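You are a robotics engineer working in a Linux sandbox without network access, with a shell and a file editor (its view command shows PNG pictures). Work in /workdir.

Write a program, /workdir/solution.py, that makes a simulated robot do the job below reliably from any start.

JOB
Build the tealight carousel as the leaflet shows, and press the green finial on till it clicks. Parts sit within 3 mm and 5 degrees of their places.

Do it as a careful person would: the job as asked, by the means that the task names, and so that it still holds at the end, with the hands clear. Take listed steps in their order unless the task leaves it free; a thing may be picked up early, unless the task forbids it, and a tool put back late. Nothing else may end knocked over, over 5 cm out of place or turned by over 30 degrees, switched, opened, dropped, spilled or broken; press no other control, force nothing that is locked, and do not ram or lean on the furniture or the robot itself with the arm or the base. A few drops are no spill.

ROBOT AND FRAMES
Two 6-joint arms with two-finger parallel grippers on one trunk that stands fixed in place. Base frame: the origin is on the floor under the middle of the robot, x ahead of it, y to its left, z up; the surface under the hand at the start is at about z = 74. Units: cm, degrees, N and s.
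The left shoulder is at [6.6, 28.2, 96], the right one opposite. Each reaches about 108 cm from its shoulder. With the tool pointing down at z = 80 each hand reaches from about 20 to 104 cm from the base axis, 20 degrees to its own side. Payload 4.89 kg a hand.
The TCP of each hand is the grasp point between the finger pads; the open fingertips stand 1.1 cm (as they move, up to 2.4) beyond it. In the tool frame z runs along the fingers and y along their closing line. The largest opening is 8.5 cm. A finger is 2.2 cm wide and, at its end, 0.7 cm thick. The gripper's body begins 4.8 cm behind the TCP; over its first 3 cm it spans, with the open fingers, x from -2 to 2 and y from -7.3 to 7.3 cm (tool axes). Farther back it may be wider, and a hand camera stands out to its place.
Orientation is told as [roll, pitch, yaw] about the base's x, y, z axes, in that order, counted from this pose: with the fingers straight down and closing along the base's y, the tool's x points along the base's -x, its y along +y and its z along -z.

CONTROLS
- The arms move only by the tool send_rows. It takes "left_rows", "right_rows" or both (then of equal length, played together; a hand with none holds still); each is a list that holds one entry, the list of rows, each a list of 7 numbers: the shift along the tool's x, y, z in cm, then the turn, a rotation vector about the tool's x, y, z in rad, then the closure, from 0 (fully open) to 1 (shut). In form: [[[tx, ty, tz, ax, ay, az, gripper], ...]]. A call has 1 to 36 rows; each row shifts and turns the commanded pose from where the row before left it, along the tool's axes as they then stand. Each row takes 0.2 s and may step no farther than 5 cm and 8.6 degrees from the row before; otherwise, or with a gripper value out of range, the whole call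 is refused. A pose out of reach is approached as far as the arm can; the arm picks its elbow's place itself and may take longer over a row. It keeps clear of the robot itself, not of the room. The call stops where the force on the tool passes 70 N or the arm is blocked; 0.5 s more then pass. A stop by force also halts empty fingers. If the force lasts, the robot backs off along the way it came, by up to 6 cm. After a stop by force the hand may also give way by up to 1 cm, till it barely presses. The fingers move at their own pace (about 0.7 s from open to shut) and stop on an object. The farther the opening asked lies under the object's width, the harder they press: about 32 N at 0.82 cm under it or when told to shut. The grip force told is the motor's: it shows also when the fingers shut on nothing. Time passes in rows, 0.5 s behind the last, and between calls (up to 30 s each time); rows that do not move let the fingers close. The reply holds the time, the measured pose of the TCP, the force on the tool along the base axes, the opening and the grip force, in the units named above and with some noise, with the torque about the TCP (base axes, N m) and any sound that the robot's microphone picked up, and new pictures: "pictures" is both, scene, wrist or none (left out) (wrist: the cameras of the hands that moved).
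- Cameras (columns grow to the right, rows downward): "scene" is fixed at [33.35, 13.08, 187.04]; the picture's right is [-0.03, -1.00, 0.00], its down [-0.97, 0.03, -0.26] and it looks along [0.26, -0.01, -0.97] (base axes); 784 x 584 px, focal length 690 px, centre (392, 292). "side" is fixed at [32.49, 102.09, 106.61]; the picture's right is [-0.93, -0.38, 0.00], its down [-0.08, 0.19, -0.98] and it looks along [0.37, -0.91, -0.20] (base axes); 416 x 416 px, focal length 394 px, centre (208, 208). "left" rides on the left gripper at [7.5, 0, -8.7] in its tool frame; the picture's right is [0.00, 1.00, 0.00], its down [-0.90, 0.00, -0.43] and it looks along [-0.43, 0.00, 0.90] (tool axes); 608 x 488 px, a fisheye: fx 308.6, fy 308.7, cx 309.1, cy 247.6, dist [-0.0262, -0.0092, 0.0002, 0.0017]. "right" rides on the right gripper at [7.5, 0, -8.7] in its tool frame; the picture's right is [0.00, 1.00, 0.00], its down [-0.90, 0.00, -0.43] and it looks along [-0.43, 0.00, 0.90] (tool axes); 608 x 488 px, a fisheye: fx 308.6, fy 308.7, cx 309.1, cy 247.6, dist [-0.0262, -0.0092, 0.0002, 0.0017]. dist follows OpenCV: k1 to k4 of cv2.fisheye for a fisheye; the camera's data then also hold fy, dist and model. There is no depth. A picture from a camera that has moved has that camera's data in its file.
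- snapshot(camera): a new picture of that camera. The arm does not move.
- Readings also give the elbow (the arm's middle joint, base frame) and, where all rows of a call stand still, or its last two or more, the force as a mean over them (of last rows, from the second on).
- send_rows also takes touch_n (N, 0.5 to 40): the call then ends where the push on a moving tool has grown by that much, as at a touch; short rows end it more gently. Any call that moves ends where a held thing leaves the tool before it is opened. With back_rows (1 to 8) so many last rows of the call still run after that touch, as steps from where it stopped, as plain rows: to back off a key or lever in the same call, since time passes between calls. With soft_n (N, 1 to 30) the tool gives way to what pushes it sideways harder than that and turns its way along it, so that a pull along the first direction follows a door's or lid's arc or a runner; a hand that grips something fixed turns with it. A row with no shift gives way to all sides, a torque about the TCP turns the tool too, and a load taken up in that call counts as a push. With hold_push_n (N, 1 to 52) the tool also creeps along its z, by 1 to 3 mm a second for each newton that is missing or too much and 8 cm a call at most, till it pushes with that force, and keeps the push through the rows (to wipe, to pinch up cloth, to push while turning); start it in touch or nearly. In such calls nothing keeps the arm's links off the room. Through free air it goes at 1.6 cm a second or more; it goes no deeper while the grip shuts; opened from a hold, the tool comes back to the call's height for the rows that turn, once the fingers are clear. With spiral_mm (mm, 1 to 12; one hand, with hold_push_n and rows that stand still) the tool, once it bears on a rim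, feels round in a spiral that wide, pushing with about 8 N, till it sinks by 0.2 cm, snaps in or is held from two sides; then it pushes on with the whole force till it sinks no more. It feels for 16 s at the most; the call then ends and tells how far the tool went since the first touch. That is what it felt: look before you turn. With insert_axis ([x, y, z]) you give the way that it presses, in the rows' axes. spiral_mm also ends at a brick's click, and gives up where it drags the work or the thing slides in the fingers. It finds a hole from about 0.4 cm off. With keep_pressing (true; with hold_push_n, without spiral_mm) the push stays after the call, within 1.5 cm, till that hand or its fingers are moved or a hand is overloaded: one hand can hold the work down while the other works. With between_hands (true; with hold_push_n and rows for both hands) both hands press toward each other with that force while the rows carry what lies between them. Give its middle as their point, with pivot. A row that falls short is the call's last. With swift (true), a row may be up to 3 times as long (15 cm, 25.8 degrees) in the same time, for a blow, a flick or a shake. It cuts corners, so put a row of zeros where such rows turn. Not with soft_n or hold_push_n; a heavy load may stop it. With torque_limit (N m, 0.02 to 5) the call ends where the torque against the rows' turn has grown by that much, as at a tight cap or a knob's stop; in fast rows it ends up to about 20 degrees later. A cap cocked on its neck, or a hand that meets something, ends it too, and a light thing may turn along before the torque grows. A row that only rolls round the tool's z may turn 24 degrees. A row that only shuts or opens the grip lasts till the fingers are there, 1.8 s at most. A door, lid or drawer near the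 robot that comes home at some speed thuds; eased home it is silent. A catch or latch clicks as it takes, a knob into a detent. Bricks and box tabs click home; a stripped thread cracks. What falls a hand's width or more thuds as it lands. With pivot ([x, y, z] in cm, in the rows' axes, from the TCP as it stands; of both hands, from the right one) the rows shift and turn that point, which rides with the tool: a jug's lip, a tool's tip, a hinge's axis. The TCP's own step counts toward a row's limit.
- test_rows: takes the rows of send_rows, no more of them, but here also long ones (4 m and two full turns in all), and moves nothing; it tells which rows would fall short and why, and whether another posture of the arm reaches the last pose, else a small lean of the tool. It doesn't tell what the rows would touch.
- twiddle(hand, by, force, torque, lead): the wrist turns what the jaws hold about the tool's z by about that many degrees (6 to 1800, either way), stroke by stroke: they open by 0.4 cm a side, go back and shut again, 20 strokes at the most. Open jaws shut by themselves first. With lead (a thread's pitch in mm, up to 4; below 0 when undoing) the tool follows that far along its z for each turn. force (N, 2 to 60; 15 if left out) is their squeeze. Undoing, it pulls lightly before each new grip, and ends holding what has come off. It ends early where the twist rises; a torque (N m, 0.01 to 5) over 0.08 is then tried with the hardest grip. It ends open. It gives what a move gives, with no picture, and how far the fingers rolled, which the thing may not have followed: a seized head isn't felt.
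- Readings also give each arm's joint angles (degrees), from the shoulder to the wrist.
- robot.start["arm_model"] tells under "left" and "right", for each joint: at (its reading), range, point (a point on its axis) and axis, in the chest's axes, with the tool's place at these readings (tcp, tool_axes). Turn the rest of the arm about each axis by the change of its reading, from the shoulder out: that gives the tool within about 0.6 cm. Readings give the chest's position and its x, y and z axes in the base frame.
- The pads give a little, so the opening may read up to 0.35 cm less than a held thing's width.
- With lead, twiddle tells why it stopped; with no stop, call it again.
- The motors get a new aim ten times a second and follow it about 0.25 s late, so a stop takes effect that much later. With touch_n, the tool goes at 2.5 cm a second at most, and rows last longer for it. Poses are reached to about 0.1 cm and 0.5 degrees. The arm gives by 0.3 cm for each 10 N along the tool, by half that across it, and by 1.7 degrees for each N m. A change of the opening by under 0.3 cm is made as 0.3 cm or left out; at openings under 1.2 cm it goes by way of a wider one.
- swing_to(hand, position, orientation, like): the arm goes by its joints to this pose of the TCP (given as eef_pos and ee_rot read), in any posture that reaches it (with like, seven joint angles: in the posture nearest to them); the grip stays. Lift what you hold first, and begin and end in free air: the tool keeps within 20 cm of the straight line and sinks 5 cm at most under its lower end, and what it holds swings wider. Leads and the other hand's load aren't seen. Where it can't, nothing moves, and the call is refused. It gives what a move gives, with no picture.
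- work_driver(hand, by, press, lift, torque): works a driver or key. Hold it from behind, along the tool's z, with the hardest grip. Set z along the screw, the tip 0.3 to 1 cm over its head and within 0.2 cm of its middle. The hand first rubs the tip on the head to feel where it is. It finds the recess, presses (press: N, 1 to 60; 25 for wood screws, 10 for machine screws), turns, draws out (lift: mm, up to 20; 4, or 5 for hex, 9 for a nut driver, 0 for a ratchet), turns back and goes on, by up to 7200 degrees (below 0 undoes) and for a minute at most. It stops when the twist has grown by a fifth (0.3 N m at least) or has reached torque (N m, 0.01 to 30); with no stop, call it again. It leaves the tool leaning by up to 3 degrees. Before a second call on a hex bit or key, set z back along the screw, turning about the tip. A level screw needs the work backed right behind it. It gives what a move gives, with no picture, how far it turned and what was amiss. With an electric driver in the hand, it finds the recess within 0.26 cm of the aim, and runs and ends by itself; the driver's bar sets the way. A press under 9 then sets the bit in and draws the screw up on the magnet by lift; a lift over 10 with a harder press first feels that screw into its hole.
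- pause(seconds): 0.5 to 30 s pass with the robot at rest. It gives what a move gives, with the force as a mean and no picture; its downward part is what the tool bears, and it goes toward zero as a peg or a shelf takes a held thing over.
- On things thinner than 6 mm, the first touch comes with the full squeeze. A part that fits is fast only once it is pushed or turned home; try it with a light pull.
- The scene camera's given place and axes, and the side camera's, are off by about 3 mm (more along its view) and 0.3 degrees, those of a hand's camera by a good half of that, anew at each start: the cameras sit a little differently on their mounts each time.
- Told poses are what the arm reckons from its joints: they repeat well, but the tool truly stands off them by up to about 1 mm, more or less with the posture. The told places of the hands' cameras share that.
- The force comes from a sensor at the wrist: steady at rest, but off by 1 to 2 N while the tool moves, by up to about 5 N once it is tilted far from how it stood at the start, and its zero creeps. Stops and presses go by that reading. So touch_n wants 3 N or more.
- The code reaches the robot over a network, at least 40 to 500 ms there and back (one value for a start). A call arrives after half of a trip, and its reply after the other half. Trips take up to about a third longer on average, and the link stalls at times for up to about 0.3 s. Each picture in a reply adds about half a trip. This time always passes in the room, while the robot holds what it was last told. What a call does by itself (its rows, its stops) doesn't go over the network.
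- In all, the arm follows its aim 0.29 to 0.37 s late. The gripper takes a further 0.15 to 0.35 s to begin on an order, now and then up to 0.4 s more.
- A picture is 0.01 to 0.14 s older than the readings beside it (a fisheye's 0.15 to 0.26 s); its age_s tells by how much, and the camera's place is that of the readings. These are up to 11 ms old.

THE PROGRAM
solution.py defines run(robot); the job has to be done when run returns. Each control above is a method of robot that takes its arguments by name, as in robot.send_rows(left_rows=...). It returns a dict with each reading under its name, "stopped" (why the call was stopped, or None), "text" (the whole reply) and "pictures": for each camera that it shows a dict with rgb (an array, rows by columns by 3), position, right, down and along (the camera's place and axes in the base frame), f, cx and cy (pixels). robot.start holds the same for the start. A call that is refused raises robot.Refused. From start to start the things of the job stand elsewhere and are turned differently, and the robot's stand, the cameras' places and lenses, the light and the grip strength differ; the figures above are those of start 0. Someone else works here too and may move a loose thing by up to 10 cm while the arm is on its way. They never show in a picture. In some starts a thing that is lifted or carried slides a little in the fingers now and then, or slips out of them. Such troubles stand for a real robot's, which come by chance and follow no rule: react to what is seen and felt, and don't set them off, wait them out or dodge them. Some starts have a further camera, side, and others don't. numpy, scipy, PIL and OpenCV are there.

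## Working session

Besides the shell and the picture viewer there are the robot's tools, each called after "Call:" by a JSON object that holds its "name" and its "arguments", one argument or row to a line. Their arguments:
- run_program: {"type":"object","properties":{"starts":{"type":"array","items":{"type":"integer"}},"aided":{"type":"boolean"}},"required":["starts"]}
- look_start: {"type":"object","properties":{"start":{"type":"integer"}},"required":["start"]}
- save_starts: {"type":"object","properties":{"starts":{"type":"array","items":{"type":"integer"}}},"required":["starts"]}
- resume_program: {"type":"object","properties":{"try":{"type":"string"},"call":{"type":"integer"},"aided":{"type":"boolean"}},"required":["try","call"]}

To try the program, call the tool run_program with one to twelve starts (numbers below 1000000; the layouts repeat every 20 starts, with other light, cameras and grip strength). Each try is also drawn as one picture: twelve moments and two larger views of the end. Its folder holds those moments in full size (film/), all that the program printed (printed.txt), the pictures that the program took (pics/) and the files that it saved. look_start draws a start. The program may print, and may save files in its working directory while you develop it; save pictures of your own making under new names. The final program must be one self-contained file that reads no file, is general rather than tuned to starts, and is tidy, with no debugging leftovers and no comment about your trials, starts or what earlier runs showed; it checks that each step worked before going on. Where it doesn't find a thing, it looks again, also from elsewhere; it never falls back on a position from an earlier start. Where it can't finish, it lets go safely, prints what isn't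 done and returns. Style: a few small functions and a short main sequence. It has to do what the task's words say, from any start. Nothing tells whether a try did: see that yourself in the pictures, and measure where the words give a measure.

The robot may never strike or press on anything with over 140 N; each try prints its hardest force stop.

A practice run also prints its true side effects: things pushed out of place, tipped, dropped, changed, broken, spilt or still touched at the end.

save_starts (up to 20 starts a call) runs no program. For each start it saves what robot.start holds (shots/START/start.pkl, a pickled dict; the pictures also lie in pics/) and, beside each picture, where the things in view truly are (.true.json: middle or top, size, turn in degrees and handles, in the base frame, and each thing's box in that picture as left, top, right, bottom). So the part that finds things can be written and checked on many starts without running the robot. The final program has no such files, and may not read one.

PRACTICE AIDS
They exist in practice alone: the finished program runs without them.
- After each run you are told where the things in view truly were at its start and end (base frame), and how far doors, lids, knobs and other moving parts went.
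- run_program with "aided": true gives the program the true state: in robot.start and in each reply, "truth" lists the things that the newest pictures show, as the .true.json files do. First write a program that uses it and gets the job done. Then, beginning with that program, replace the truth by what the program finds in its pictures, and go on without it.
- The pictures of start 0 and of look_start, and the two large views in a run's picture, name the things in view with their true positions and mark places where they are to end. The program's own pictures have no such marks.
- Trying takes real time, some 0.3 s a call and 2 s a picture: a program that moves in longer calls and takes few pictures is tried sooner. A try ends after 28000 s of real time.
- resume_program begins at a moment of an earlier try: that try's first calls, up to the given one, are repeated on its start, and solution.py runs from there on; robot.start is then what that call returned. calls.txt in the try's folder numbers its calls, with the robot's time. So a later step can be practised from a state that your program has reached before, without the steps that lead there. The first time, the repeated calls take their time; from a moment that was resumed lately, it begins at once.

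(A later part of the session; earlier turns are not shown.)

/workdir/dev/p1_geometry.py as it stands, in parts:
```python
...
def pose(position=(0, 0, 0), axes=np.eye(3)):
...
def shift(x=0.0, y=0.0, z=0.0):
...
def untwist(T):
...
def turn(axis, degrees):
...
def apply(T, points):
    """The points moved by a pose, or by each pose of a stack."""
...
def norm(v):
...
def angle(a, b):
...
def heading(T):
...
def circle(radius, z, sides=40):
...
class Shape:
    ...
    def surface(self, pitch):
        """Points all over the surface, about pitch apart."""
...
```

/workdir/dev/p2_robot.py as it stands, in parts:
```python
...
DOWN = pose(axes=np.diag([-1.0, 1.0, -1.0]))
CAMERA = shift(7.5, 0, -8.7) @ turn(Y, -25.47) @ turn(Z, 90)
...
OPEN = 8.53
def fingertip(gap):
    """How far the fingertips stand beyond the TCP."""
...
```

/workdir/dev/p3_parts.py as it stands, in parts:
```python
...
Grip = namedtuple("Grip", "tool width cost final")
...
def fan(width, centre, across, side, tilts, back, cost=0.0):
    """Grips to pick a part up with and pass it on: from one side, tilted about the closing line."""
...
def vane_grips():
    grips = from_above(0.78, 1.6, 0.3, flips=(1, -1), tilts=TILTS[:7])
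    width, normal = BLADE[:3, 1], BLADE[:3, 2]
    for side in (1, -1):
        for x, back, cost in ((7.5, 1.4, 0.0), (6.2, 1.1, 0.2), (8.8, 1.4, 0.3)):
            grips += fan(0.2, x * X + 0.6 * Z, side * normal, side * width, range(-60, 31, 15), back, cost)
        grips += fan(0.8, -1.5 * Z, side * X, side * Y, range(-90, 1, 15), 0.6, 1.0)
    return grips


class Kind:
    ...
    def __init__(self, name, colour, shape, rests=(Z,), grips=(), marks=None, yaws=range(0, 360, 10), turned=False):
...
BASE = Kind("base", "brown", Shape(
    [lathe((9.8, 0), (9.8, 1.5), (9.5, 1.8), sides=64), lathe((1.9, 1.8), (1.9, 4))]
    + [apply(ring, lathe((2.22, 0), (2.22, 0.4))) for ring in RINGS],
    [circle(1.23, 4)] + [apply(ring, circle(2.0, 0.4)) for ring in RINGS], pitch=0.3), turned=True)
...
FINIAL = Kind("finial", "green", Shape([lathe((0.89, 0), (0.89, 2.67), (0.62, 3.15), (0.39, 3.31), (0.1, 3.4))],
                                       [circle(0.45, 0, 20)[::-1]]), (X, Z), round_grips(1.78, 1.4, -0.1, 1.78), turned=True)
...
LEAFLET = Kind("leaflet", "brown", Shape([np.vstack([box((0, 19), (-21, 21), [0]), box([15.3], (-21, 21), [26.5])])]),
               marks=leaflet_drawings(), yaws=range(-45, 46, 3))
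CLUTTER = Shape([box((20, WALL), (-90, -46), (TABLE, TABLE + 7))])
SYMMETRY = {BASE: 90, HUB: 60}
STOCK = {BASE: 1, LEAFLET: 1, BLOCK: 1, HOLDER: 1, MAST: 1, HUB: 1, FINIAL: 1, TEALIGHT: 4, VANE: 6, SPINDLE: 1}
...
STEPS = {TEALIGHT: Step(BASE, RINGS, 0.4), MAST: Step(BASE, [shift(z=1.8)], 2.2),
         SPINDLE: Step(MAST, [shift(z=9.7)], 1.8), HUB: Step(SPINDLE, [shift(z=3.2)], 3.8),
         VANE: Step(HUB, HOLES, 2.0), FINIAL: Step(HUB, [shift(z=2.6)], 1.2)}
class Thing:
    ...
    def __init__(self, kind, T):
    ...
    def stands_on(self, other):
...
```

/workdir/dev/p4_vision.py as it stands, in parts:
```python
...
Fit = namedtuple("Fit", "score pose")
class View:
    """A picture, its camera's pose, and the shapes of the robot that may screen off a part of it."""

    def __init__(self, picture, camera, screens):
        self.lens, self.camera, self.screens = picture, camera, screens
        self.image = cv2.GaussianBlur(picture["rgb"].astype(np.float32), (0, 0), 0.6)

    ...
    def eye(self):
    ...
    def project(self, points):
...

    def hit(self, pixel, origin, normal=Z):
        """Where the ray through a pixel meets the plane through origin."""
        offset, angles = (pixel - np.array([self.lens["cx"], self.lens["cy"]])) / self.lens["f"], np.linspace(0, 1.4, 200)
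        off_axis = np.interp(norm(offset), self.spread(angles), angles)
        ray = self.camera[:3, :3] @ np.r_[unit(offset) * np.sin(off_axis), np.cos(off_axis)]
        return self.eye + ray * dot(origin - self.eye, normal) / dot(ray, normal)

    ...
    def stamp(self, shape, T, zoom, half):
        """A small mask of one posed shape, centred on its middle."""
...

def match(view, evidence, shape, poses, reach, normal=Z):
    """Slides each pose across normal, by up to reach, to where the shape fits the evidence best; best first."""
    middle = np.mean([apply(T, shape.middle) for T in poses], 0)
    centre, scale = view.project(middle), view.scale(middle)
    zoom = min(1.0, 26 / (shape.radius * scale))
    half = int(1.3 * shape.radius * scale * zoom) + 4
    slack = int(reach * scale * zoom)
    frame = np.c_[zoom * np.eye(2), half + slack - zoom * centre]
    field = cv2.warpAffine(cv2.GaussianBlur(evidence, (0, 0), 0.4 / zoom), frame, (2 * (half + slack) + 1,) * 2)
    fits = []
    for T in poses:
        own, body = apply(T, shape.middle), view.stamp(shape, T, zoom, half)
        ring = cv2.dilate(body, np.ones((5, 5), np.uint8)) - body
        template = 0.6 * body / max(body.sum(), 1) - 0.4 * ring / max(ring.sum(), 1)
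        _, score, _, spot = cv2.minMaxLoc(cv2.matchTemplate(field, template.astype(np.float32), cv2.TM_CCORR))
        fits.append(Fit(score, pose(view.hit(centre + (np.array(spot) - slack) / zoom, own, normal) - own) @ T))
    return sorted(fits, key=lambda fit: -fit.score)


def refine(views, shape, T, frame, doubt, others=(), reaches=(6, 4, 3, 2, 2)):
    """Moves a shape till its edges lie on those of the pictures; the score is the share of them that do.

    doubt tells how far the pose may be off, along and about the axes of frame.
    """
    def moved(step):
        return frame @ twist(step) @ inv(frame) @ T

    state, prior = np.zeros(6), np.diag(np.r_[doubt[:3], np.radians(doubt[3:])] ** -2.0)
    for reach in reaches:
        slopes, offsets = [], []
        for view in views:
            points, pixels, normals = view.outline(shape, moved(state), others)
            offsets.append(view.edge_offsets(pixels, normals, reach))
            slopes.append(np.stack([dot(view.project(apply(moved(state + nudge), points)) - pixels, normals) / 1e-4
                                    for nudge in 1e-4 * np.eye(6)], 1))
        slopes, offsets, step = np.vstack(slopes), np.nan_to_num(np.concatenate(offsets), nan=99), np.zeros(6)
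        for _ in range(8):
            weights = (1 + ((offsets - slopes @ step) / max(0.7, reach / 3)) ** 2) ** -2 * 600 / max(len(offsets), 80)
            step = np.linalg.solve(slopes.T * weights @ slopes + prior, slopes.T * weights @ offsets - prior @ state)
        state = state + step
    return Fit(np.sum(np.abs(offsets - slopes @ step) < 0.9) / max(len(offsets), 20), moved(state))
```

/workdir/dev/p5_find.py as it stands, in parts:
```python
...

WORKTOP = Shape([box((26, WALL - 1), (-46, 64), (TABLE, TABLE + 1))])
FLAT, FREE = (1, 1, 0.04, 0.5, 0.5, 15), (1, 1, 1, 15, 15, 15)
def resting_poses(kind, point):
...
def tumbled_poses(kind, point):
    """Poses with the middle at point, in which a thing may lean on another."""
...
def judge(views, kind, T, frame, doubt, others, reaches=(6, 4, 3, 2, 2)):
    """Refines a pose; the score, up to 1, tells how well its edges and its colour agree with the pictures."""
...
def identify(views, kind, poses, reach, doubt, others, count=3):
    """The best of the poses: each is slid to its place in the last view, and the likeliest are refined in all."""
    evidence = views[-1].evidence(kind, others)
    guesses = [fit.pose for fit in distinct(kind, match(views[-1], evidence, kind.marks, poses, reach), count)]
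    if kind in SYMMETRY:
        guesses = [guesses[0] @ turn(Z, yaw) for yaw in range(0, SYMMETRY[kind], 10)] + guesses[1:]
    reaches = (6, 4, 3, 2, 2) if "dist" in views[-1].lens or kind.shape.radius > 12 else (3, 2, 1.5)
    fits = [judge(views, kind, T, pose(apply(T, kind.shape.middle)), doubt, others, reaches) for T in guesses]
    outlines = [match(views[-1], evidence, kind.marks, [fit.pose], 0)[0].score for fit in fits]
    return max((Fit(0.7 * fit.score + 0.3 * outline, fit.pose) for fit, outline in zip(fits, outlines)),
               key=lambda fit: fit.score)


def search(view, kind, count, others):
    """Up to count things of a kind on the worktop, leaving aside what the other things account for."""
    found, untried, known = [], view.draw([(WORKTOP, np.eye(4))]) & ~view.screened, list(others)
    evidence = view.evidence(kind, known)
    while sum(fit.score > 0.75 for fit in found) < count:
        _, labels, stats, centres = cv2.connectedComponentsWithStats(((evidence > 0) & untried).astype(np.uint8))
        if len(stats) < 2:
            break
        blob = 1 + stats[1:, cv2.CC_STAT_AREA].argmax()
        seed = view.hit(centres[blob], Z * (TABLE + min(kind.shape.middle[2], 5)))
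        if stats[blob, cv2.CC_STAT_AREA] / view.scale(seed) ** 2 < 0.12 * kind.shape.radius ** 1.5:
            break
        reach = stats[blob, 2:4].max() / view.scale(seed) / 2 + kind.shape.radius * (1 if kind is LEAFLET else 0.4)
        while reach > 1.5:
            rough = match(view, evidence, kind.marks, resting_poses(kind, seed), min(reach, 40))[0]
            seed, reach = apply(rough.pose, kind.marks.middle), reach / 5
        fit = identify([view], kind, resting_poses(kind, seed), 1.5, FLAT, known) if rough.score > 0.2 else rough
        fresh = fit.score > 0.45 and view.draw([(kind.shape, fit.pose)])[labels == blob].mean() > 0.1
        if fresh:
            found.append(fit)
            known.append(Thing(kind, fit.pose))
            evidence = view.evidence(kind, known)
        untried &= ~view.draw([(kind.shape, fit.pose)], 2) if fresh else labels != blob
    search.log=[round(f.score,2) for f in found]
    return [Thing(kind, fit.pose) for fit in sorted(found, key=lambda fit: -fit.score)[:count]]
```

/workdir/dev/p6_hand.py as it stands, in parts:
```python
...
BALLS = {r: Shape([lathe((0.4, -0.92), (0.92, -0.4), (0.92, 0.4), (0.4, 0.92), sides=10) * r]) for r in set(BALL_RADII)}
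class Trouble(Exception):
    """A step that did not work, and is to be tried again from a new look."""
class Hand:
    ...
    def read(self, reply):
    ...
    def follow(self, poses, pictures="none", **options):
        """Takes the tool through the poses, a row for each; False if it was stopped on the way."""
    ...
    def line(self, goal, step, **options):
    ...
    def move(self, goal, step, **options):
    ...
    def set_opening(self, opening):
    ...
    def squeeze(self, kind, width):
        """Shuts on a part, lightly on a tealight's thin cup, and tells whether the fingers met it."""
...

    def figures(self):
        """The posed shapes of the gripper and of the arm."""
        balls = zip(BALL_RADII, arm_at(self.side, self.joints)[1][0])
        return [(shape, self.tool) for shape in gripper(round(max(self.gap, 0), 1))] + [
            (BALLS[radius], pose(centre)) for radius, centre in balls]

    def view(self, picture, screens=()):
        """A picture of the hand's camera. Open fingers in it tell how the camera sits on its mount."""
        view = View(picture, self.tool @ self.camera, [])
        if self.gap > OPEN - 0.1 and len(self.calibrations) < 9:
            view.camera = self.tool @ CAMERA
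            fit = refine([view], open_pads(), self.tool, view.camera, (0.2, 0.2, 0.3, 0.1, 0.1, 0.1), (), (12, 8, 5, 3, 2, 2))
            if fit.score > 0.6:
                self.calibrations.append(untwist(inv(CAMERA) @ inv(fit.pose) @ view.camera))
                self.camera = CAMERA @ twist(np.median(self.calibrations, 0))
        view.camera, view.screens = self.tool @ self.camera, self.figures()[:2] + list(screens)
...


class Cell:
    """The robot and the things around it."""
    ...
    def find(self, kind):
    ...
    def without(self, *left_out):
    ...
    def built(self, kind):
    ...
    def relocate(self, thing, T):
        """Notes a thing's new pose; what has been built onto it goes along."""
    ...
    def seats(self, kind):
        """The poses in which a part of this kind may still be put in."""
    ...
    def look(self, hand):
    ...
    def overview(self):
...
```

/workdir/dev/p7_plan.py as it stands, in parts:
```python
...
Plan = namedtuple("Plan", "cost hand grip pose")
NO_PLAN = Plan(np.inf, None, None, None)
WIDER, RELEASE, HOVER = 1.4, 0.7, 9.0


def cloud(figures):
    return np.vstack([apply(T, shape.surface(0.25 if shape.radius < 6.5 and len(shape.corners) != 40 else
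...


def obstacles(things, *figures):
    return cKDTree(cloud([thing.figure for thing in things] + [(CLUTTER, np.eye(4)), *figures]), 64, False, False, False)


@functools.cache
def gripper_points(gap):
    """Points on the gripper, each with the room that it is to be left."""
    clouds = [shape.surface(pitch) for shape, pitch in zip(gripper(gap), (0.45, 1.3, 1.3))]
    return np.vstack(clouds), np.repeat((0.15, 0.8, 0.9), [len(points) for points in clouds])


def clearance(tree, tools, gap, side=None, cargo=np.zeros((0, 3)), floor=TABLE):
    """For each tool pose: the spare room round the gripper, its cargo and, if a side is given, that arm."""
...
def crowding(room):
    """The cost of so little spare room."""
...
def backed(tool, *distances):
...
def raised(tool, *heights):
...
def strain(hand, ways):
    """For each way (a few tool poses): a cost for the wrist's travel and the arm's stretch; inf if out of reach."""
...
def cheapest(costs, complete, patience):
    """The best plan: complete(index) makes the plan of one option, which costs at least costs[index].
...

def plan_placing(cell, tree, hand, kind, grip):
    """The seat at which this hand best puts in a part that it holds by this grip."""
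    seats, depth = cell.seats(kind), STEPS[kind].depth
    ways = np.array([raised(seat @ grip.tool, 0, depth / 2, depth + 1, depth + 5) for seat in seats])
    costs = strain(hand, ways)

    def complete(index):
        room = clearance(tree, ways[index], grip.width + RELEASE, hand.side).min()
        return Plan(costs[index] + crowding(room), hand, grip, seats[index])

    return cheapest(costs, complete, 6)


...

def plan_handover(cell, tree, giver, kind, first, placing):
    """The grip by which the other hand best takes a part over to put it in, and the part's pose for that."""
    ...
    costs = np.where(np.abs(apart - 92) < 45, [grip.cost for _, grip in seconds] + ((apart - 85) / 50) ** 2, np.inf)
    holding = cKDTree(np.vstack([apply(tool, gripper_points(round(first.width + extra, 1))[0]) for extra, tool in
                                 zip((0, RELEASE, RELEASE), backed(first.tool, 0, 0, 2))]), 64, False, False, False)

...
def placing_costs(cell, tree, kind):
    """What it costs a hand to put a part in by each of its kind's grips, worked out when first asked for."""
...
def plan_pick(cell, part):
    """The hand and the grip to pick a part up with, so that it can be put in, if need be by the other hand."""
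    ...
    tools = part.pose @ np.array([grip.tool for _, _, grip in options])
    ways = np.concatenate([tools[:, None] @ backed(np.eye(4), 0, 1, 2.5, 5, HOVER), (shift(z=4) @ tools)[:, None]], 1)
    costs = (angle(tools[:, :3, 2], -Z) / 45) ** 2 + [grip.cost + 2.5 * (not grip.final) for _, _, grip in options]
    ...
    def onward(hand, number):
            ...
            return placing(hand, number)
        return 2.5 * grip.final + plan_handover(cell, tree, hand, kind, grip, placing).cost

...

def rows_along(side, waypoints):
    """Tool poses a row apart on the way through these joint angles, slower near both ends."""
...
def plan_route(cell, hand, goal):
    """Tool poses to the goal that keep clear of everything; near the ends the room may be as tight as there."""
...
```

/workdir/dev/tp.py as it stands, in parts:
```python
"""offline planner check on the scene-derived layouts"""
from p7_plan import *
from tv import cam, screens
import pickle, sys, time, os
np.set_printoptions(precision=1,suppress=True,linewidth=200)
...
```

View /workdir/v/a.png

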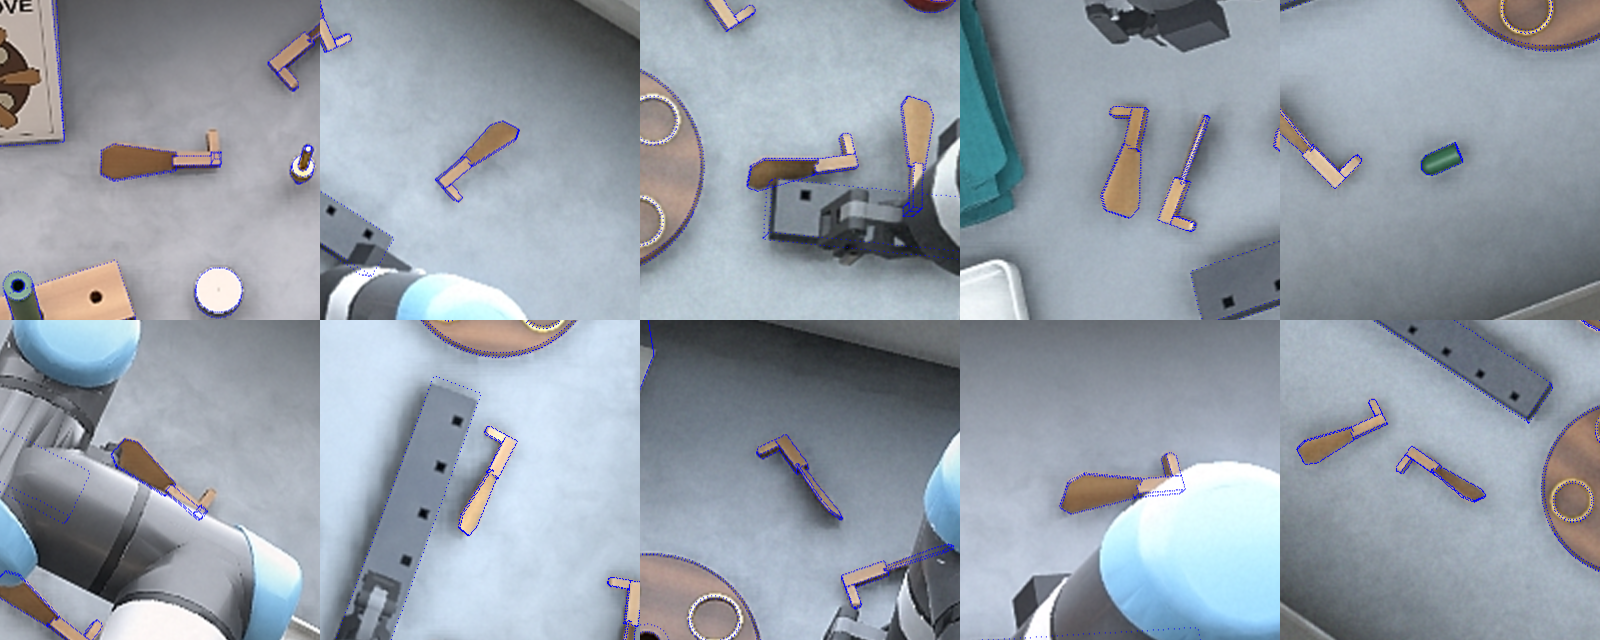

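```bash
cd /workdir/dev; python3 - <<'EOF'
s=open('p3_parts.py').read()
s=s.replace('''        grips += fan(0.8, -1.5 * Z, side * X, side * Y, range(-90, 1, 15), 0.6, 1.0)
''','''        for back in (0.6, 0.85, 1.1):
            grips += fan(0.8, -1.5 * Z, side * X, side * Y, range(-90, 31, 15), back, 2 * back)
            grips += fan(1.2, 2.1 * X + 0.6 * Z, Z, side * Y, range(-45, 46, 15), back, 2 * back)
''')
open('p3_parts.py','w').write(s)
s=open('p5_find.py').read()
s=s.replace('''    if kind in SYMMETRY:
        guesses = [guesses[0] @ turn(Z, yaw) for yaw in range(0, SYMMETRY[kind], 10)] + guesses[1:]
''','''    guesses += [T @ turn(Z, yaw) for T in guesses if T[2, 2] > 0.9 for yaw in range(10, SYMMETRY.get(kind, 0), 10)]
''')
s=s.replace('''    return max((Fit(0.7 * fit.score + 0.3 * outline, fit.pose) for fit, outline in zip(fits, outlines)),
               key=lambda fit: fit.score)''','''    return max((Fit(0.7 * fit.score + 0.3 * outline - 0.08 * (fit.pose[2, 2] < -0.5), fit.pose)
                for fit, outline in zip(fits, outlines)), key=lambda fit: fit.score)''')
s=s.replace("(-46, 64)","(-48, 64)")
open('p5_find.py','w').write(s)
s=open('p7_plan.py').read()
a=s.index('def cloud'); b=s.index('@functools.cache\ndef gripper_points')
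s=s[:a]+'''def obstacles(things, *figures):
    """A search tree of points on the things and figures, and on the far right of the table, where others work."""
    clouds = [apply(thing.pose, thing.kind.shape.surface(np.clip(thing.kind.shape.radius / 25, 0.25, 1))) for thing in things]
    clouds += [apply(T, shape.surface(1.5 if shape in BALLS.values() else 0.6)) for shape, T in figures]
    return search_tree(np.vstack(clouds + [CLUTTER.surface(1.2)]))


def search_tree(points):
    return cKDTree(points, leafsize=64, compact_nodes=False, balanced_tree=False)


'''+s[b:]
s=s.replace('''cKDTree(np.vstack([apply(tool, gripper_points(round(first.width + extra, 1))[0]) for extra, tool in
                                 zip((0, RELEASE, RELEASE), backed(first.tool, 0, 0, 2))]), 64, False, False, False)''','''search_tree(np.vstack([apply(tool, gripper_points(round(first.width + extra, 1))[0]) for extra, tool in
                                     zip((0, RELEASE, RELEASE), backed(first.tool, 0, 0, 2))]))''')
s=s.replace('''        room = clearance(tree, ways[index], grip.width + RELEASE, hand.side).min()
        return Plan(costs[index] + crowding(room), hand, grip, seats[index])''','''        room = clearance(tree, ways[index], grip.width + RELEASE, hand.side)
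        return Plan(costs[index] + (crowding(room[2]) if room.min() > -0.1 else np.inf), hand, grip, seats[index])''')
s=s.replace("return 2.5 * grip.final + plan_handover(cell, tree, hand, kind, grip, placing).cost","return 2.5 * grip.final + min(plan_handover(cell, tree, hand, kind, grip, placing).cost, SETTING_DOWN)")
s=s.replace("WIDER, RELEASE, HOVER = 1.4, 0.7, 9.0","WIDER, RELEASE, HOVER = 1.4, 0.7, 4.5\nSETTING_DOWN = 7.0")
s=s.replace("backed(np.eye(4), 0, 1, 2.5, 5, HOVER)","backed(np.eye(4), 0, 1, 2.5, HOVER)")
s=s.replace('''def rows_along(''','''def plan_setting_down(cell, tree, hand, grip):
    """A free spot within easy reach, and a way for the held part to rest there."""
    kind = hand.held.kind
    rests = [rest for rest in kind.rests if apply(rest, kind.shape.corners)[:, 2].min() < 0.1]
    rests = np.array([rest @ spin for rest in rests[::3] for spin in kind.spins if (rest @ spin @ grip.tool)[2, 2] < -0.45]
                     + [rest @ spin for rest in rests if abs(rest[2, 2]) > 0.99 for spin in kind.spins])
    spots = np.array(list(itertools.product(range(40, 66, 4), range(-28, 33, 4), [TABLE])))
    roomy = np.minimum(tree.query(spots + Z)[0], 13) - np.abs(spots[:, 1]) / 20
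    poses = np.concatenate([pose(spot) @ rests for spot in spots[np.argsort(-roomy)[:3]]])
    ways = np.array([raised(T @ grip.tool, 0.1, 2, 5) for T in poses])
    costs = strain(hand, ways) + (angle(ways[:, 0, :3, 2], -Z) / 45) ** 2 + np.repeat((0, 0.2, 0.4), len(rests))
    costs += 5 * (poses[:, 2, 2] < -0.5)

    def complete(index):
        room = clearance(tree, ways[index], grip.width + RELEASE, hand.side).min()
        return Plan(costs[index] + crowding(room + 0.1), hand, grip, poses[index])

    return cheapest(costs, complete, 6)


def plan_view(cell, point, distance, earlier=()):
    """An empty hand and a tool pose whose camera shows the point, from another side than the earlier views."""
    tree, hands = obstacles(cell.things), [hand for hand in cell.hands if not hand.held]
    options = [(hand, pose(point) @ turn(Y, -tilt) @ turn(Z, yaw) @ DOWN @ shift(z=-distance - extra))
               for hand in hands for tilt in (0, 20, 40) for yaw in range(0, 360, 30) for extra in (0, 6)]
    tools = np.array([tool for _, tool in options])
    sights = (tools @ CAMERA)[:, :3, 3] - point
    costs = np.concatenate([strain(hand, tools[:len(tools) // len(hands), None]) for hand in hands])
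    costs += (angle(sights, Z) / 50) ** 2 + (angle(tools[:, :3, 2], -Z) / 50) ** 2 + (norm(sights) - distance) / 15
    for view in earlier:
        costs += 3 * np.maximum(0, 1 - angle(sights, view.eye - point) / 45) + [hand is not view.hand for hand, _ in options]

    def complete(index):
        hand, tool = options[index]
        return Plan(costs[index] + crowding(clearance(tree, tool[None], OPEN, hand.side)[0] - 1.5), hand, None, tool)

    return cheapest(costs, complete, 12)


def rows_along(''')
open('p7_plan.py','w').write(s)
s=open('p6_hand.py').read()
s=s.replace("view = View(picture, self.tool @ self.camera, [])","view = View(picture, self.tool @ self.camera, [], self)")
open('p6_hand.py','w').write(s)
s=open('p4_vision.py').read()
s=s.replace('''    def __init__(self, picture, camera, screens):
        self.lens, self.camera, self.screens = picture, camera, screens''','''    def __init__(self, picture, camera, screens, hand=None):
        self.lens, self.camera, self.screens, self.hand = picture, camera, screens, hand''')
open('p4_vision.py','w').write(s)
EOF
cat > p8_job.py <<'EOF'
from p7_plan import *


# ---------------------------------------------------------------- moving and looking

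def travel(cell, hand, goal):
    way = untwist(inv(hand.tool) @ goal)
    if norm(way[:3]) < 1.5 and norm(way[3:]) < 0.1:
        hand.move(goal, 1.0)
    elif not hand.follow(plan_route(cell, hand, goal)):
        raise Trouble(f"the {hand.name} hand was stopped: {hand.reply['stopped']}")


def park(cell, *hands):
    for hand in hands:
        if norm(hand.tool[:3, 3] - hand.home[:3, 3]) > 2:
            travel(cell, hand, hand.home)


def look_at(cell, point, distance=11.0, earlier=()):
    plan = plan_view(cell, point, distance, earlier)
    if not plan.hand:
        raise Trouble("no hand gets a view")
    park(cell, cell.other(plan.hand))
    plan.hand.opening = OPEN
    travel(cell, plan.hand, plan.pose)
    return cell.look(plan.hand)


def survey(cell):
    """Finds everything that is neither held nor built in anew, with the arms out of the fixed camera's way."""
    park(cell, *cell.hands)
    view, base = cell.overview(), cell.find(BASE)
    kept = [thing for thing in cell.things if thing.host or thing is base or any(thing is hand.held for hand in cell.hands)]
    for seen in search(view, BASE, 1, []) if base else ():
        if norm(seen.middle - base.middle) > 1:
            cell.relocate(base, seen.pose @ turn(Z, 90 * round((heading(base.pose) - heading(seen.pose)) / 90)))
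    for kind, count in STOCK.items():
        missing = count - sum(thing.kind is kind for thing in kept)
        kept += search(view, kind, missing, kept) or [thing for thing in cell.things if thing.kind is kind
                                                       and thing not in kept and kind not in STEPS]
    cell.things = kept
    log("survey", view, cell.things)


def locate(cell, thing, distance=11.0):
    """Looks at a thing from close by, from more sides if it does not simply rest on the table."""
    kind, others = thing.kind, [other for other in cell.things if not other.stands_on(thing)]
    views = [look_at(cell, thing.middle, distance)]
    fit = identify(views, kind, resting_poses(kind, thing.middle), 3, FLAT, others)
    log("locate", views[0], fit, kind)
    if 0.3 < fit.score < 0.75 and kind in STEPS:
        middle = apply(fit.pose, kind.shape.middle)
        views.append(look_at(cell, middle, distance, views))
        poses = [*resting_poses(kind, middle), *tumbled_poses(kind, middle + 0.7 * Z)]
        fit = identify(views, kind, poses, 2, FREE, others, 10)
        log("tumbled", views[-1], fit, kind)
    if fit.score < 0.55:
        raise Trouble(f"the {kind.name} is not where it was seen")
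    if kind in SYMMETRY and fit.pose[2, 2] > 0.9:
        turns = round((heading(thing.pose) - heading(fit.pose)) / SYMMETRY[kind])
        fit = Fit(fit.score, fit.pose @ turn(Z, SYMMETRY[kind] * turns))
    cell.relocate(thing, fit.pose)
    return views[-1]


def update_neighbours(cell, view, part):
    for thing in cell.without(part):
        if not thing.host and thing.kind is not LEAFLET and norm(thing.middle - part.middle) < thing.kind.shape.radius + 11:
            fit = judge([view], thing.kind, thing.pose, pose(thing.middle), (0.5, 0.5, 0.04, 0.5, 0.5, 3),
                        cell.without(thing), (10, 7, 4, 3, 2))
            log("neighbour", None, fit, thing.kind, thing.pose)
            if fit.score > 0.65:
                cell.relocate(thing, fit.pose)


def measure(cell, view, thing, doubt):
    """Refines the pose of a thing that is where it is thought to be, give or take a little."""
    others = cell.without(thing)
    fit = judge([view], thing.kind, thing.pose, pose(thing.pose[:3, 3]), doubt, others)
    if fit.score < 0.7:
        poses = [thing.pose @ turn(Z, yaw) for yaw in ([0] if thing.kind.turned else (-20, -10, 0, 10, 20))]
        guess = match(view, view.evidence(thing.kind, others), thing.kind.marks, poses, 1.5)[0].pose
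        fit = max(fit, judge([view], thing.kind, guess, pose(guess[:3, 3]), doubt, others), key=lambda fit: fit.score)
    log("measure", view, fit, thing.kind, thing.pose)
    if fit.score < 0.55:
        raise Trouble(f"the {thing.kind.name} is not where it was")
    cell.relocate(thing, fit.pose)


def measure_held(cell, view, hand):
    """Finds how the part sits in the fingers: it may have slid along the pads or turned between them."""
    part, others = hand.held, cell.without(hand.held)
    frame, doubt = hand.tool @ shift(z=fingertip(hand.width) - 1.07), (0.15, 0.04, 0.15, 1, 3, 1)
    fit = judge([view], part.kind, part.pose, frame, doubt, others)
    if fit.score < 0.75:
        slides = [frame @ shift(x, 0, z) @ turn(Y, tilt) @ inv(frame) @ part.pose
                  for x in np.arange(-1.2, 1.3, 0.3) for z in np.arange(-0.9, 1.9, 0.3) for tilt in range(-48, 49, 8)]
        evidence = view.evidence(part.kind, others)
        for guess in match(view, evidence, part.kind.marks, slides, None)[:6]:
            other = judge([view], part.kind, guess.pose, frame, (0.3, 0.04, 0.3, 1, 6, 1), others)
            fit = other if other.score > fit.score + 0.03 else fit
    log("held", view, fit, part.kind, part.pose, hand.tool)
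    if fit.score < 0.5:
        raise Trouble(f"the {part.kind.name} does not show in the fingers")
    hand.hold(part, fit.pose, hand.width)


# ---------------------------------------------------------------- handling

def pick(cell, kind):
    loose = [thing for thing in cell.things if thing.kind is kind and not thing.host]
    if not loose:
        raise Trouble(f"no loose {kind.name} is in sight")
    part = min(loose, key=lambda thing: norm(thing.middle - cell.find(BASE).middle))
    update_neighbours(cell, locate(cell, part), part)
    _, hand, grip, _ = plan = plan_pick(cell, part)
    if not hand:
        raise Trouble(f"the {kind.name} cannot be reached")
    log("pick", None, plan)
    park(cell, cell.other(hand))
    hand.opening = min(grip.width + WIDER, OPEN)
    travel(cell, hand, part.pose @ grip.tool @ shift(z=-HOVER))
    measure(cell, cell.look(hand), part, (0.5, 0.5, 0.05, 1, 1, 3))
    take(hand, part, grip)
    hand.move(shift(z=4) @ hand.tool, 0.6)
    return hand


def take(hand, part, grip):
    """Closes in on a part from just behind its grip, feeling the way, and shuts the fingers on it."""
    goal = part.pose @ grip.tool
    hand.move(goal @ shift(z=-HOVER + 1), 1.0)
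    if not (hand.line(goal, 0.4, touch_n=5) or norm(hand.tool[:3, 3] - goal[:3, 3]) < 0.3) or not hand.squeeze(part.kind, grip.width):
        log("missed", None, hand)
        hand.set_opening(grip.width + WIDER)
        hand.line(hand.tool @ shift(z=-HOVER), 1.0)
        raise Trouble(f"the {hand.name} hand did not get hold of the {part.kind.name}")
    log("taken", None, hand, goal)
    hand.hold(part, hand.tool @ inv(grip.tool), grip.width)


def let_go(hand, retreat):
    hand.held = None
    hand.set_opening(max(hand.width + RELEASE, 1.4))
    hand.move(retreat, 0.8)


def hand_over(cell, giver, plan):
    part, taker = giver.held, plan.hand
    travel(cell, giver, plan.pose @ inv(giver.grip))
    measure_held(cell, cell.look(giver), giver)
    taker.opening = min(plan.grip.width + WIDER, OPEN)
    travel(cell, taker, part.pose @ plan.grip.tool @ shift(z=-HOVER))
    measure(cell, cell.look(taker), part, (0.12, 0.12, 0.12, 1, 1, 1))
    take(taker, part, plan.grip)
    let_go(giver, giver.tool @ shift(z=-HOVER))
    park(cell, giver)


def set_down(cell, hand):
    plan = plan_setting_down(cell, obstacles(cell.without(hand.held)), hand, hand.actual_grip())
    if not plan.hand:
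        raise Trouble(f"there is no room to set the {hand.held.kind.name} down")
    goal = plan.pose @ inv(hand.grip)
    travel(cell, hand, shift(z=3) @ goal)
    hand.line(shift(z=0.05) @ goal, 0.25, touch_n=4)
    let_go(hand, shift(z=HOVER) @ hand.tool)


def line_up(cell, hand):
    """Brings the held part over its seat, measuring both on the way down, and returns the seat."""
    part, step = hand.held, STEPS[hand.held.kind]
    host, seat = cell.find(step.host), None
    for height in (4.0, 1.2, None):
        plan = plan_placing(cell, obstacles(cell.without(part)), hand, part.kind, hand.actual_grip(), seat)
        if not plan.hand:
            raise Trouble(f"the {part.kind.name} sits badly in the fingers")
        seat = plan.pose
        if height:
            travel(cell, hand, seat @ shift(z=step.depth + height) @ inv(hand.grip))
            view = cell.look(hand)
            measure_held(cell, view, hand)
            measure(cell, view, host, (0.3, 0.3, 0.03, 0.1, 0.1, 3) if host.kind is BASE else (0.3, 0.3, 0.04, 1, 1, 8))
    return seat


def put_in(cell, hand):
    part, step = hand.held, STEPS[hand.held.kind]
    seat = line_up(cell, hand)

    def tool_at(height):
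        return seat @ shift(z=height) @ inv(hand.grip)

    hand.move(tool_at(step.depth + 0.8), 0.2)
    hand.move(tool_at(step.depth + 0.25), 0.1)
    log("rim", None, hand, tool_at(step.depth + 0.25))
    if hand.line(tool_at(max(step.depth - 0.5, 0)), 0.08, touch_n=4):
        hand.line(tool_at(-0.4), 0.2, touch_n=4)
    log("in", None, hand, inv(seat) @ part.pose)
    if part.kind is FINIAL:
        hand.follow([hand.tool] * 15, hold_push_n=45)
        log("press", None, hand, inv(seat) @ part.pose)
    part.host = cell.find(step.host)
    let_go(hand, shift(z=HOVER) @ hand.tool)
    view = cell.look(hand)
    measure(cell, view, part, (0.2, 0.2, 0.2, 2, 2, 3))
    log("seated", None, inv(seat) @ part.pose)


def install(cell, kind):
    """One go at one part: it is picked up, passed on or laid out anew as need be, and put in."""
    for _ in range(5):
        hand = next((hand for hand in cell.hands if hand.held), None) or pick(cell, kind)
        tree, grip = obstacles(cell.without(hand.held)), hand.actual_grip()
        if grip.final and plan_placing(cell, tree, hand, kind, grip).hand:
            return put_in(cell, hand)
        plan = plan_handover(cell, tree, hand, kind, grip, placing_costs(cell, tree, kind))
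        log("handover", None, plan)
        if plan.cost < SETTING_DOWN + 1:
            hand_over(cell, hand, plan)
        else:
            set_down(cell, hand)
    raise Trouble(f"no good grip on the {kind.name}")


def run(robot):
    cell = Cell(robot)
    survey(cell)
    base = cell.find(BASE)
    seen = base.pose
    locate(cell, base, 14)
    cell.scene_error = pose(base.pose[:3, 3] - seen[:3, 3])
    for thing in cell.without(base):
        thing.pose = cell.scene_error @ thing.pose
    for kind in STEPS:
        while len(cell.built(kind)) < STOCK[kind]:
            install(cell, kind)
    park(cell, *cell.hands)
EOF
python3 - <<'EOF'
s=open('/workdir/dev/p6_hand.py').read()
s=s.replace('''    def figures(self):''','''    def hold(self, part, T, width):
        self.held, self.grip, self.width, part.pose = part, inv(self.tool) @ T, width, T

    def actual_grip(self):
        tool = inv(self.grip)
        final = self.width == self.held.kind.grips[0].width and tool[2, 2] < -0.6
        return Grip(tool, self.width, 0, final)

    def figures(self):''')
open('/workdir/dev/p6_hand.py','w').write(s)
s=open('/workdir/dev/p7_plan.py').read()
s=s.replace('''def plan_placing(cell, tree, hand, kind, grip):
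    """The seat at which this hand best puts in a part that it holds by this grip."""''','''def plan_placing(cell, tree, hand, kind, grip, chosen=None):
    """The seat at which this hand best puts in a part that it holds by this grip, or the one chosen before."""''')
s=s.replace('''    costs = strain(hand, ways)

    def complete(index):
        room = clearance(tree, ways[index], grip.width + RELEASE, hand.side)
''','''    costs = strain(hand, ways)
    if chosen is not None:
        costs += 2 * np.abs(seats - chosen).sum((1, 2)).clip(0, 2)

    def complete(index):
        room = clearance(tree, ways[index], grip.width + RELEASE, hand.side)
''')
open('/workdir/dev/p7_plan.py','w').write(s)
s=open('/workdir/dev/p4_vision.py').read()
a=s.index('def match('); b=s.index('def refine(')
s=s[:a]+'''def match(view, evidence, shape, poses, reach=None):
    """How well the posed shape fits the evidence, best first. With a reach, each pose is slid level to its best."""
    middles = apply(np.array(poses), [shape.middle])[:, 0]
    centre, scale = view.project(middles.mean(0)), view.scale(middles.mean(0))
    zoom = min(1.0, 26 / (shape.radius * scale))
    half = int(1.3 * shape.radius * scale * zoom) + 4
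    offsets = np.round((view.project(middles) - centre) * zoom).astype(int)
    slack = int(reach * scale * zoom) if reach else np.abs(offsets).max()
    frame = np.c_[zoom * np.eye(2), half + slack - zoom * centre]
    field = cv2.warpAffine(cv2.GaussianBlur(evidence, (0, 0), 0.4 / zoom), frame, (2 * (half + slack) + 1,) * 2)
    fits = []
    for T, middle, (column, row) in zip(poses, middles, offsets + slack):
        body = view.stamp(shape, T, zoom, half)
        ring = cv2.dilate(body, np.ones((5, 5), np.uint8)) - body
        template = np.float32(0.6 * body / max(body.sum(), 1) - 0.4 * ring / max(ring.sum(), 1))
        if reach:
            _, score, _, spot = cv2.minMaxLoc(cv2.matchTemplate(field, template, cv2.TM_CCORR))
            fits.append(Fit(score, pose(view.hit(centre + (np.array(spot) - slack) / zoom, middle) - middle) @ T))
        else:
            fits.append(Fit(float(np.sum(field[row:row + len(body), column:column + len(body)] * template)), T))
    return sorted(fits, key=lambda fit: -fit.score)


'''+s[b:]
s=s.replace('''    def hit(self, pixel, origin, normal=Z):
        """Where the ray through a pixel meets the plane through origin."""''','''    def hit(self, pixel, point):
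        """Where the ray through a pixel comes down to the height of a point."""''').replace("return self.eye + ray * dot(origin - self.eye, normal) / dot(ray, normal)","return self.eye + ray * (point[2] - self.eye[2]) / ray[2]")
open('/workdir/dev/p4_vision.py','w').write(s)
s=open('/workdir/dev/p5_find.py').read()
s=s.replace("[fit.pose], 0)","[fit.pose])").replace("    search.log=[round(f.score,2) for f in found]\n","    search.log = [round(f.score, 2) for f in found]  # DEBUG\n")
open('/workdir/dev/p5_find.py','w').write(s)
s=open('/workdir/dev/p8_job.py').read()
s=s.replace("slides, None)","slides)").replace("from p7_plan import *\n","from p7_plan import *\nfrom dbg import log\n")
open('/workdir/dev/p8_job.py','w').write(s)
EOF
cat > dbg.py <<'EOF'
"""debug log: compact lines into log.txt, overlay crops into ov/, views into views/"""
from p7_plan import *
import os, pickle, time
np.set_printoptions(precision=2,suppress=True,linewidth=200)
N=[0]; T0=time.process_time()
def six(T): v=untwist(T); v[3:]=np.degrees(v[3:]); return ' '.join(f'{x:.2f}' for x in v[:3])+' | '+' '.join(f'{x:.1f}' for x in v[3:])
def where(T): return f'({T[0,3]:.2f} {T[1,3]:.2f} {T[2,3]:.2f}) yaw {heading(T):.1f} tilt {angle(T[:3,2],Z):.1f}'
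def crop(view,shape,T,label):
    c=view.project(apply(T,shape.middle)); half=int(np.clip(1.5*shape.radius*view.scale(apply(T,shape.middle)),50,240)); k=400/(2*half)
    im=cv2.warpAffine(view.lens['rgb'],np.c_[k*np.eye(2),200-k*c],(400,400),flags=cv2.INTER_CUBIC)
    for p in view.outline(shape,T,[])[1]: cv2.circle(im,tuple(int(x) for x in np.round((p-c)*k+200)),1,(0,0,255),-1)
    cv2.putText(im,label,(3,14),0,.5,(255,0,0),1); return im
def log(tag,view,*a):
    N[0]+=1; n=N[0]; os.makedirs('ov',exist_ok=True); t=f'{n} {tag}'
    for x in a:
        if isinstance(x,Hand): t+=f" {x.name} t={x.reply['clock']} gap {x.gap} f {x.reply[x.name+'_finger_force']} F {x.reply[x.name+'_force']} stop={str(x.reply['stopped'])[:70]}"+''.join(' SOUND '+l for l in x.reply['text'].split('\n') if 'sound' in l.lower() or 'click' in l.lower())
    if tag=='survey':
        im=cv2.resize(view.lens['rgb'],None,fx=2,fy=2)
        for th in a[0]:
            for p in view.outline(th.kind.shape,th.pose,[])[1]: cv2.circle(im,(int(2*p[0]+1),int(2*p[1]+1)),0,(0,0,255),-1)
        cv2.imwrite(f'ov/{n:03d}.png',im[...,::-1]); t+=' '+str({k.name[:3]:sum(th.kind is k for th in a[0]) for k in STOCK if sum(th.kind is k for th in a[0])!=STOCK[k]})
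    elif a and isinstance(a[0],Fit):
        fit,kind=a[:2]; t+=f' {kind.name} {fit.score:.2f} '
        if tag=='held': t+='d '+six(inv(a[3]@shift(z=1.3))@fit.pose@inv(a[2])@a[3]@shift(z=1.3))
        elif tag!='neighbour' or fit.score>.65: t+=where(fit.pose)+(f' d {apply(fit.pose,kind.shape.middle)-apply(a[2],kind.shape.middle)}' if len(a)>2 else '')
        if view: cv2.imwrite(f'ov/{n:03d}.png',crop(view,kind.shape,fit.pose,t[:45])[...,::-1])
    elif a and isinstance(a[0],Plan):
        p=a[0]; t+=f' {p.cost:.1f}'+(f' {p.hand.name} w {p.grip.width} final {p.grip.final} tilt {angle((p.pose@p.grip.tool)[:3,2],-Z):.0f} in-part {angle(p.grip.tool[:3,2],-Z):.0f} at {p.pose[:3,3].round(0)}' if p.hand else '')
    elif tag in ('taken','rim'): t+=' err '+six(inv(a[1])@a[0].tool)
    else: t+=' '+' '.join(six(x) if isinstance(x,np.ndarray) and x.shape==(4,4) else '' if isinstance(x,Hand) else str(x) for x in a)
    if view is not None:
        import sys; cell=sys._getframe(1).f_locals.get('cell')
        pickle.dump(dict(lens={k:v for k,v in view.lens.items()},camera=view.camera,hand=view.hand and view.hand.name,
            hands=[(h.name,h.tool,h.gap,h.joints,h.grip,h.width,h.held and cell.things.index(h.held)) for h in cell.hands],
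            things=[(th.kind.name,th.pose,th.host and cell.things.index(th.host)) for th in cell.things]),open(f'ov/{n:03d}.pkl','wb'))
    with open('log.txt','a') as f: f.write(t+'\n')
EOF
cat > ../solution.py <<'EOF'
import sys; sys.path.insert(0, '/workdir/dev')
from p8_job import *
EOF
cat > t3.py <<'EOF'
from p8_job import *
for k in STEPS:
    tree=search_tree(k.shape.surface(.15)); bad=[]
    for i,g in enumerate(k.grips):
        r=clearance(tree,backed(g.tool,0,.5,1,2,3,4.5),g.width+WIDER,floor=-99).min()
        if r<0.15: bad.append((i,round(float(r),2),g.width,g.tool[:3,2].round(1).tolist()))
    print(k.name,len(k.grips),len(bad),bad[:12])
EOF
python3 t3.py; export OMP_NUM_THREADS=1; sed -i 's/h=plan_handover(cell,tree,p.hand,kind,p.grip,placing_costs(cell,tree,kind)); line+=.h.; q=plan_placing(cell,tree,h.hand,kind,h.grip)/h=plan_handover(cell,tree,p.hand,kind,p.grip,placing_costs(cell,tree,kind)); line+="h" if h.cost<8 else "DOWN"; q=plan_placing(cell,tree,h.hand,kind,h.grip) if h.hand else Plan(0,None,kind.grips[0],cell.seats(kind)[0])/' tp.py; rm /tmp/lay*;  (timeout 500 python3 tp.py 0 5 8 9 > /tmp/a.txt 2>&1 &  timeout 500 python3 tp.py 12 14 16 18 > /tmp/b.txt 2>&1; wait); cat /tmp/a.txt /tmp/b.txt
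```

```text
tealight 27 0 []
mast 49 14 [(23, 0.04, 2.2, [-0.7, -0.0, 0.7]), (24, 0.04, 2.2, [-0.7, -0.0, 0.7]), (25, -0.04, 2.2, [-0.5, -0.0, 0.9]), (26, -0.04, 2.2, [-0.5, -0.0, 0.9]), (27, -0.26, 2.2, [-0.3, -0.0, 1.0]), (28, -0.26, 2.2, [-0.3, -0.0, 1.0]), (29, -0.26, 2.2, [-0.0, -0.0, 1.0]), (30, -0.26, 2.2, [-0.0, -0.0, 1.0]), (43, -0.0, 2.2, [-0.5, -0.0, 0.9]), (44, -0.0, 2.2, [-0.5, -0.0, 0.9]), (45, -0.11, 2.2, [-0.3, -0.0, 1.0]), (46, -0.11, 2.2, [-0.3, -0.0, 1.0])]
spindle 49 10 [(13, 0.08, 0.76, [-0.9, -0.0, -0.5]), (14, 0.08, 0.76, [-0.9, -0.0, -0.5]), (21, 0.1, 0.76, [-0.9, -0.0, 0.5]), (22, 0.1, 0.76, [-0.9, -0.0, 0.5]), (23, 0.06, 0.76, [-0.7, -0.0, 0.7]), (24, 0.06, 0.76, [-0.7, -0.0, 0.7]), (25, 0.11, 0.76, [-0.5, -0.0, 0.9]), (26, 0.11, 0.76, [-0.5, -0.0, 0.9]), (39, 0.13, 0.76, [-0.9, -0.0, 0.5]), (40, 0.13, 0.76, [-0.9, -0.0, 0.5])]
hub 27 0 []
vane 290 40 [(28, -0.05, 0.2, [-0.9, -0.4, -0.3]), (29, -0.05, 0.2, [-0.9, -0.4, -0.3]), (30, -0.0, 0.2, [-0.7, -0.6, -0.4]), (31, -0.0, 0.2, [-0.7, -0.6, -0.4]), (62, 0.13, 0.8, [-0.0, -0.7, 0.7]), (63, 0.13, 0.8, [-0.0, -0.7, 0.7]), (64, 0.06, 0.8, [-0.0, -0.9, 0.5]), (65, 0.06, 0.8, [-0.0, -0.9, 0.5]), (66, 0.15, 0.8, [-0.0, -1.0, 0.3]), (67, 0.15, 0.8, [-0.0, -1.0, 0.3]), (74, -0.18, 1.2, [-0.7, -0.7, -0.0]), (75, -0.18, 1.2, [-0.7, -0.7, -0.0])]
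finial 49 0 []
0: tea l2/1 l2/0 l2/1 l2/1 (fake) mas r1/0 spi l1/0 hub l2/0 van r5/30h l6/30h r6/31h r6/30h>10 l6/30h r6/30h>10 fin r7/0h 6s [1, 1]
5: tea l2/0 l2/1 l2/1 l2/10>10 mas l1/0 spi l2/10>10 hub r2/10>10 van r6/30h r5/30h r6/48h l5/30h l6/30h r12/17ph fin r7/0h 5s [1, 1]
8: tea l2/0 l2/1 l2/1 l2/0 mas l1/0 spi l1/0 hub r2/0 van r6/37h r5/29h>10 r10/37h r3/11>10 r6/30h>10 fin r7/0h 3s [1, 1]
9: tea l2/0 l2/0 l2/0 l2/0 mas l1/0 spi l1/0 hub l2/0 van r5/30h r15/6pDOWN r5/30h l6/30h>10 r5/30h r6/30h fin NONE[91.9 -6.6 74.9] 5s [1, 1]
12: tea l2/1 l2/0 l2/10>10 r2/0 mas l1/0 spi l1/0 hub l2/0 van l6/31h r5/30h r6/36h>10 l6/31h r15/7pDOWN r6/30h fin r7/0h 6s [1, 1]
14: tea l2/1 l2/0 l2/1 l2/1 mas l1/0 spi l1/1 hub r2/0 van r5/30h r6/30h l6/38h>10 r5/30h r6/30h>9 fin r7/0h 4s [1, 1]
16: tea l2/1 l2/0 l2/1 mas l1/0 spi l1/0 hub r1/0 van r5/30h r5/30h r7/48h r13/7pDOWN r3/38>10 fin r11/45h>20 3s [1, 1]
18: tea l2/0 l2/0 l2/10>10 l2/0 mas l1/0 spi l1/0 hub l2/0 van l6/31h r5/36h>10 l6/30h r5/30h r6/37h r8/48h fin r8/45>45 5s [1, 1]
```

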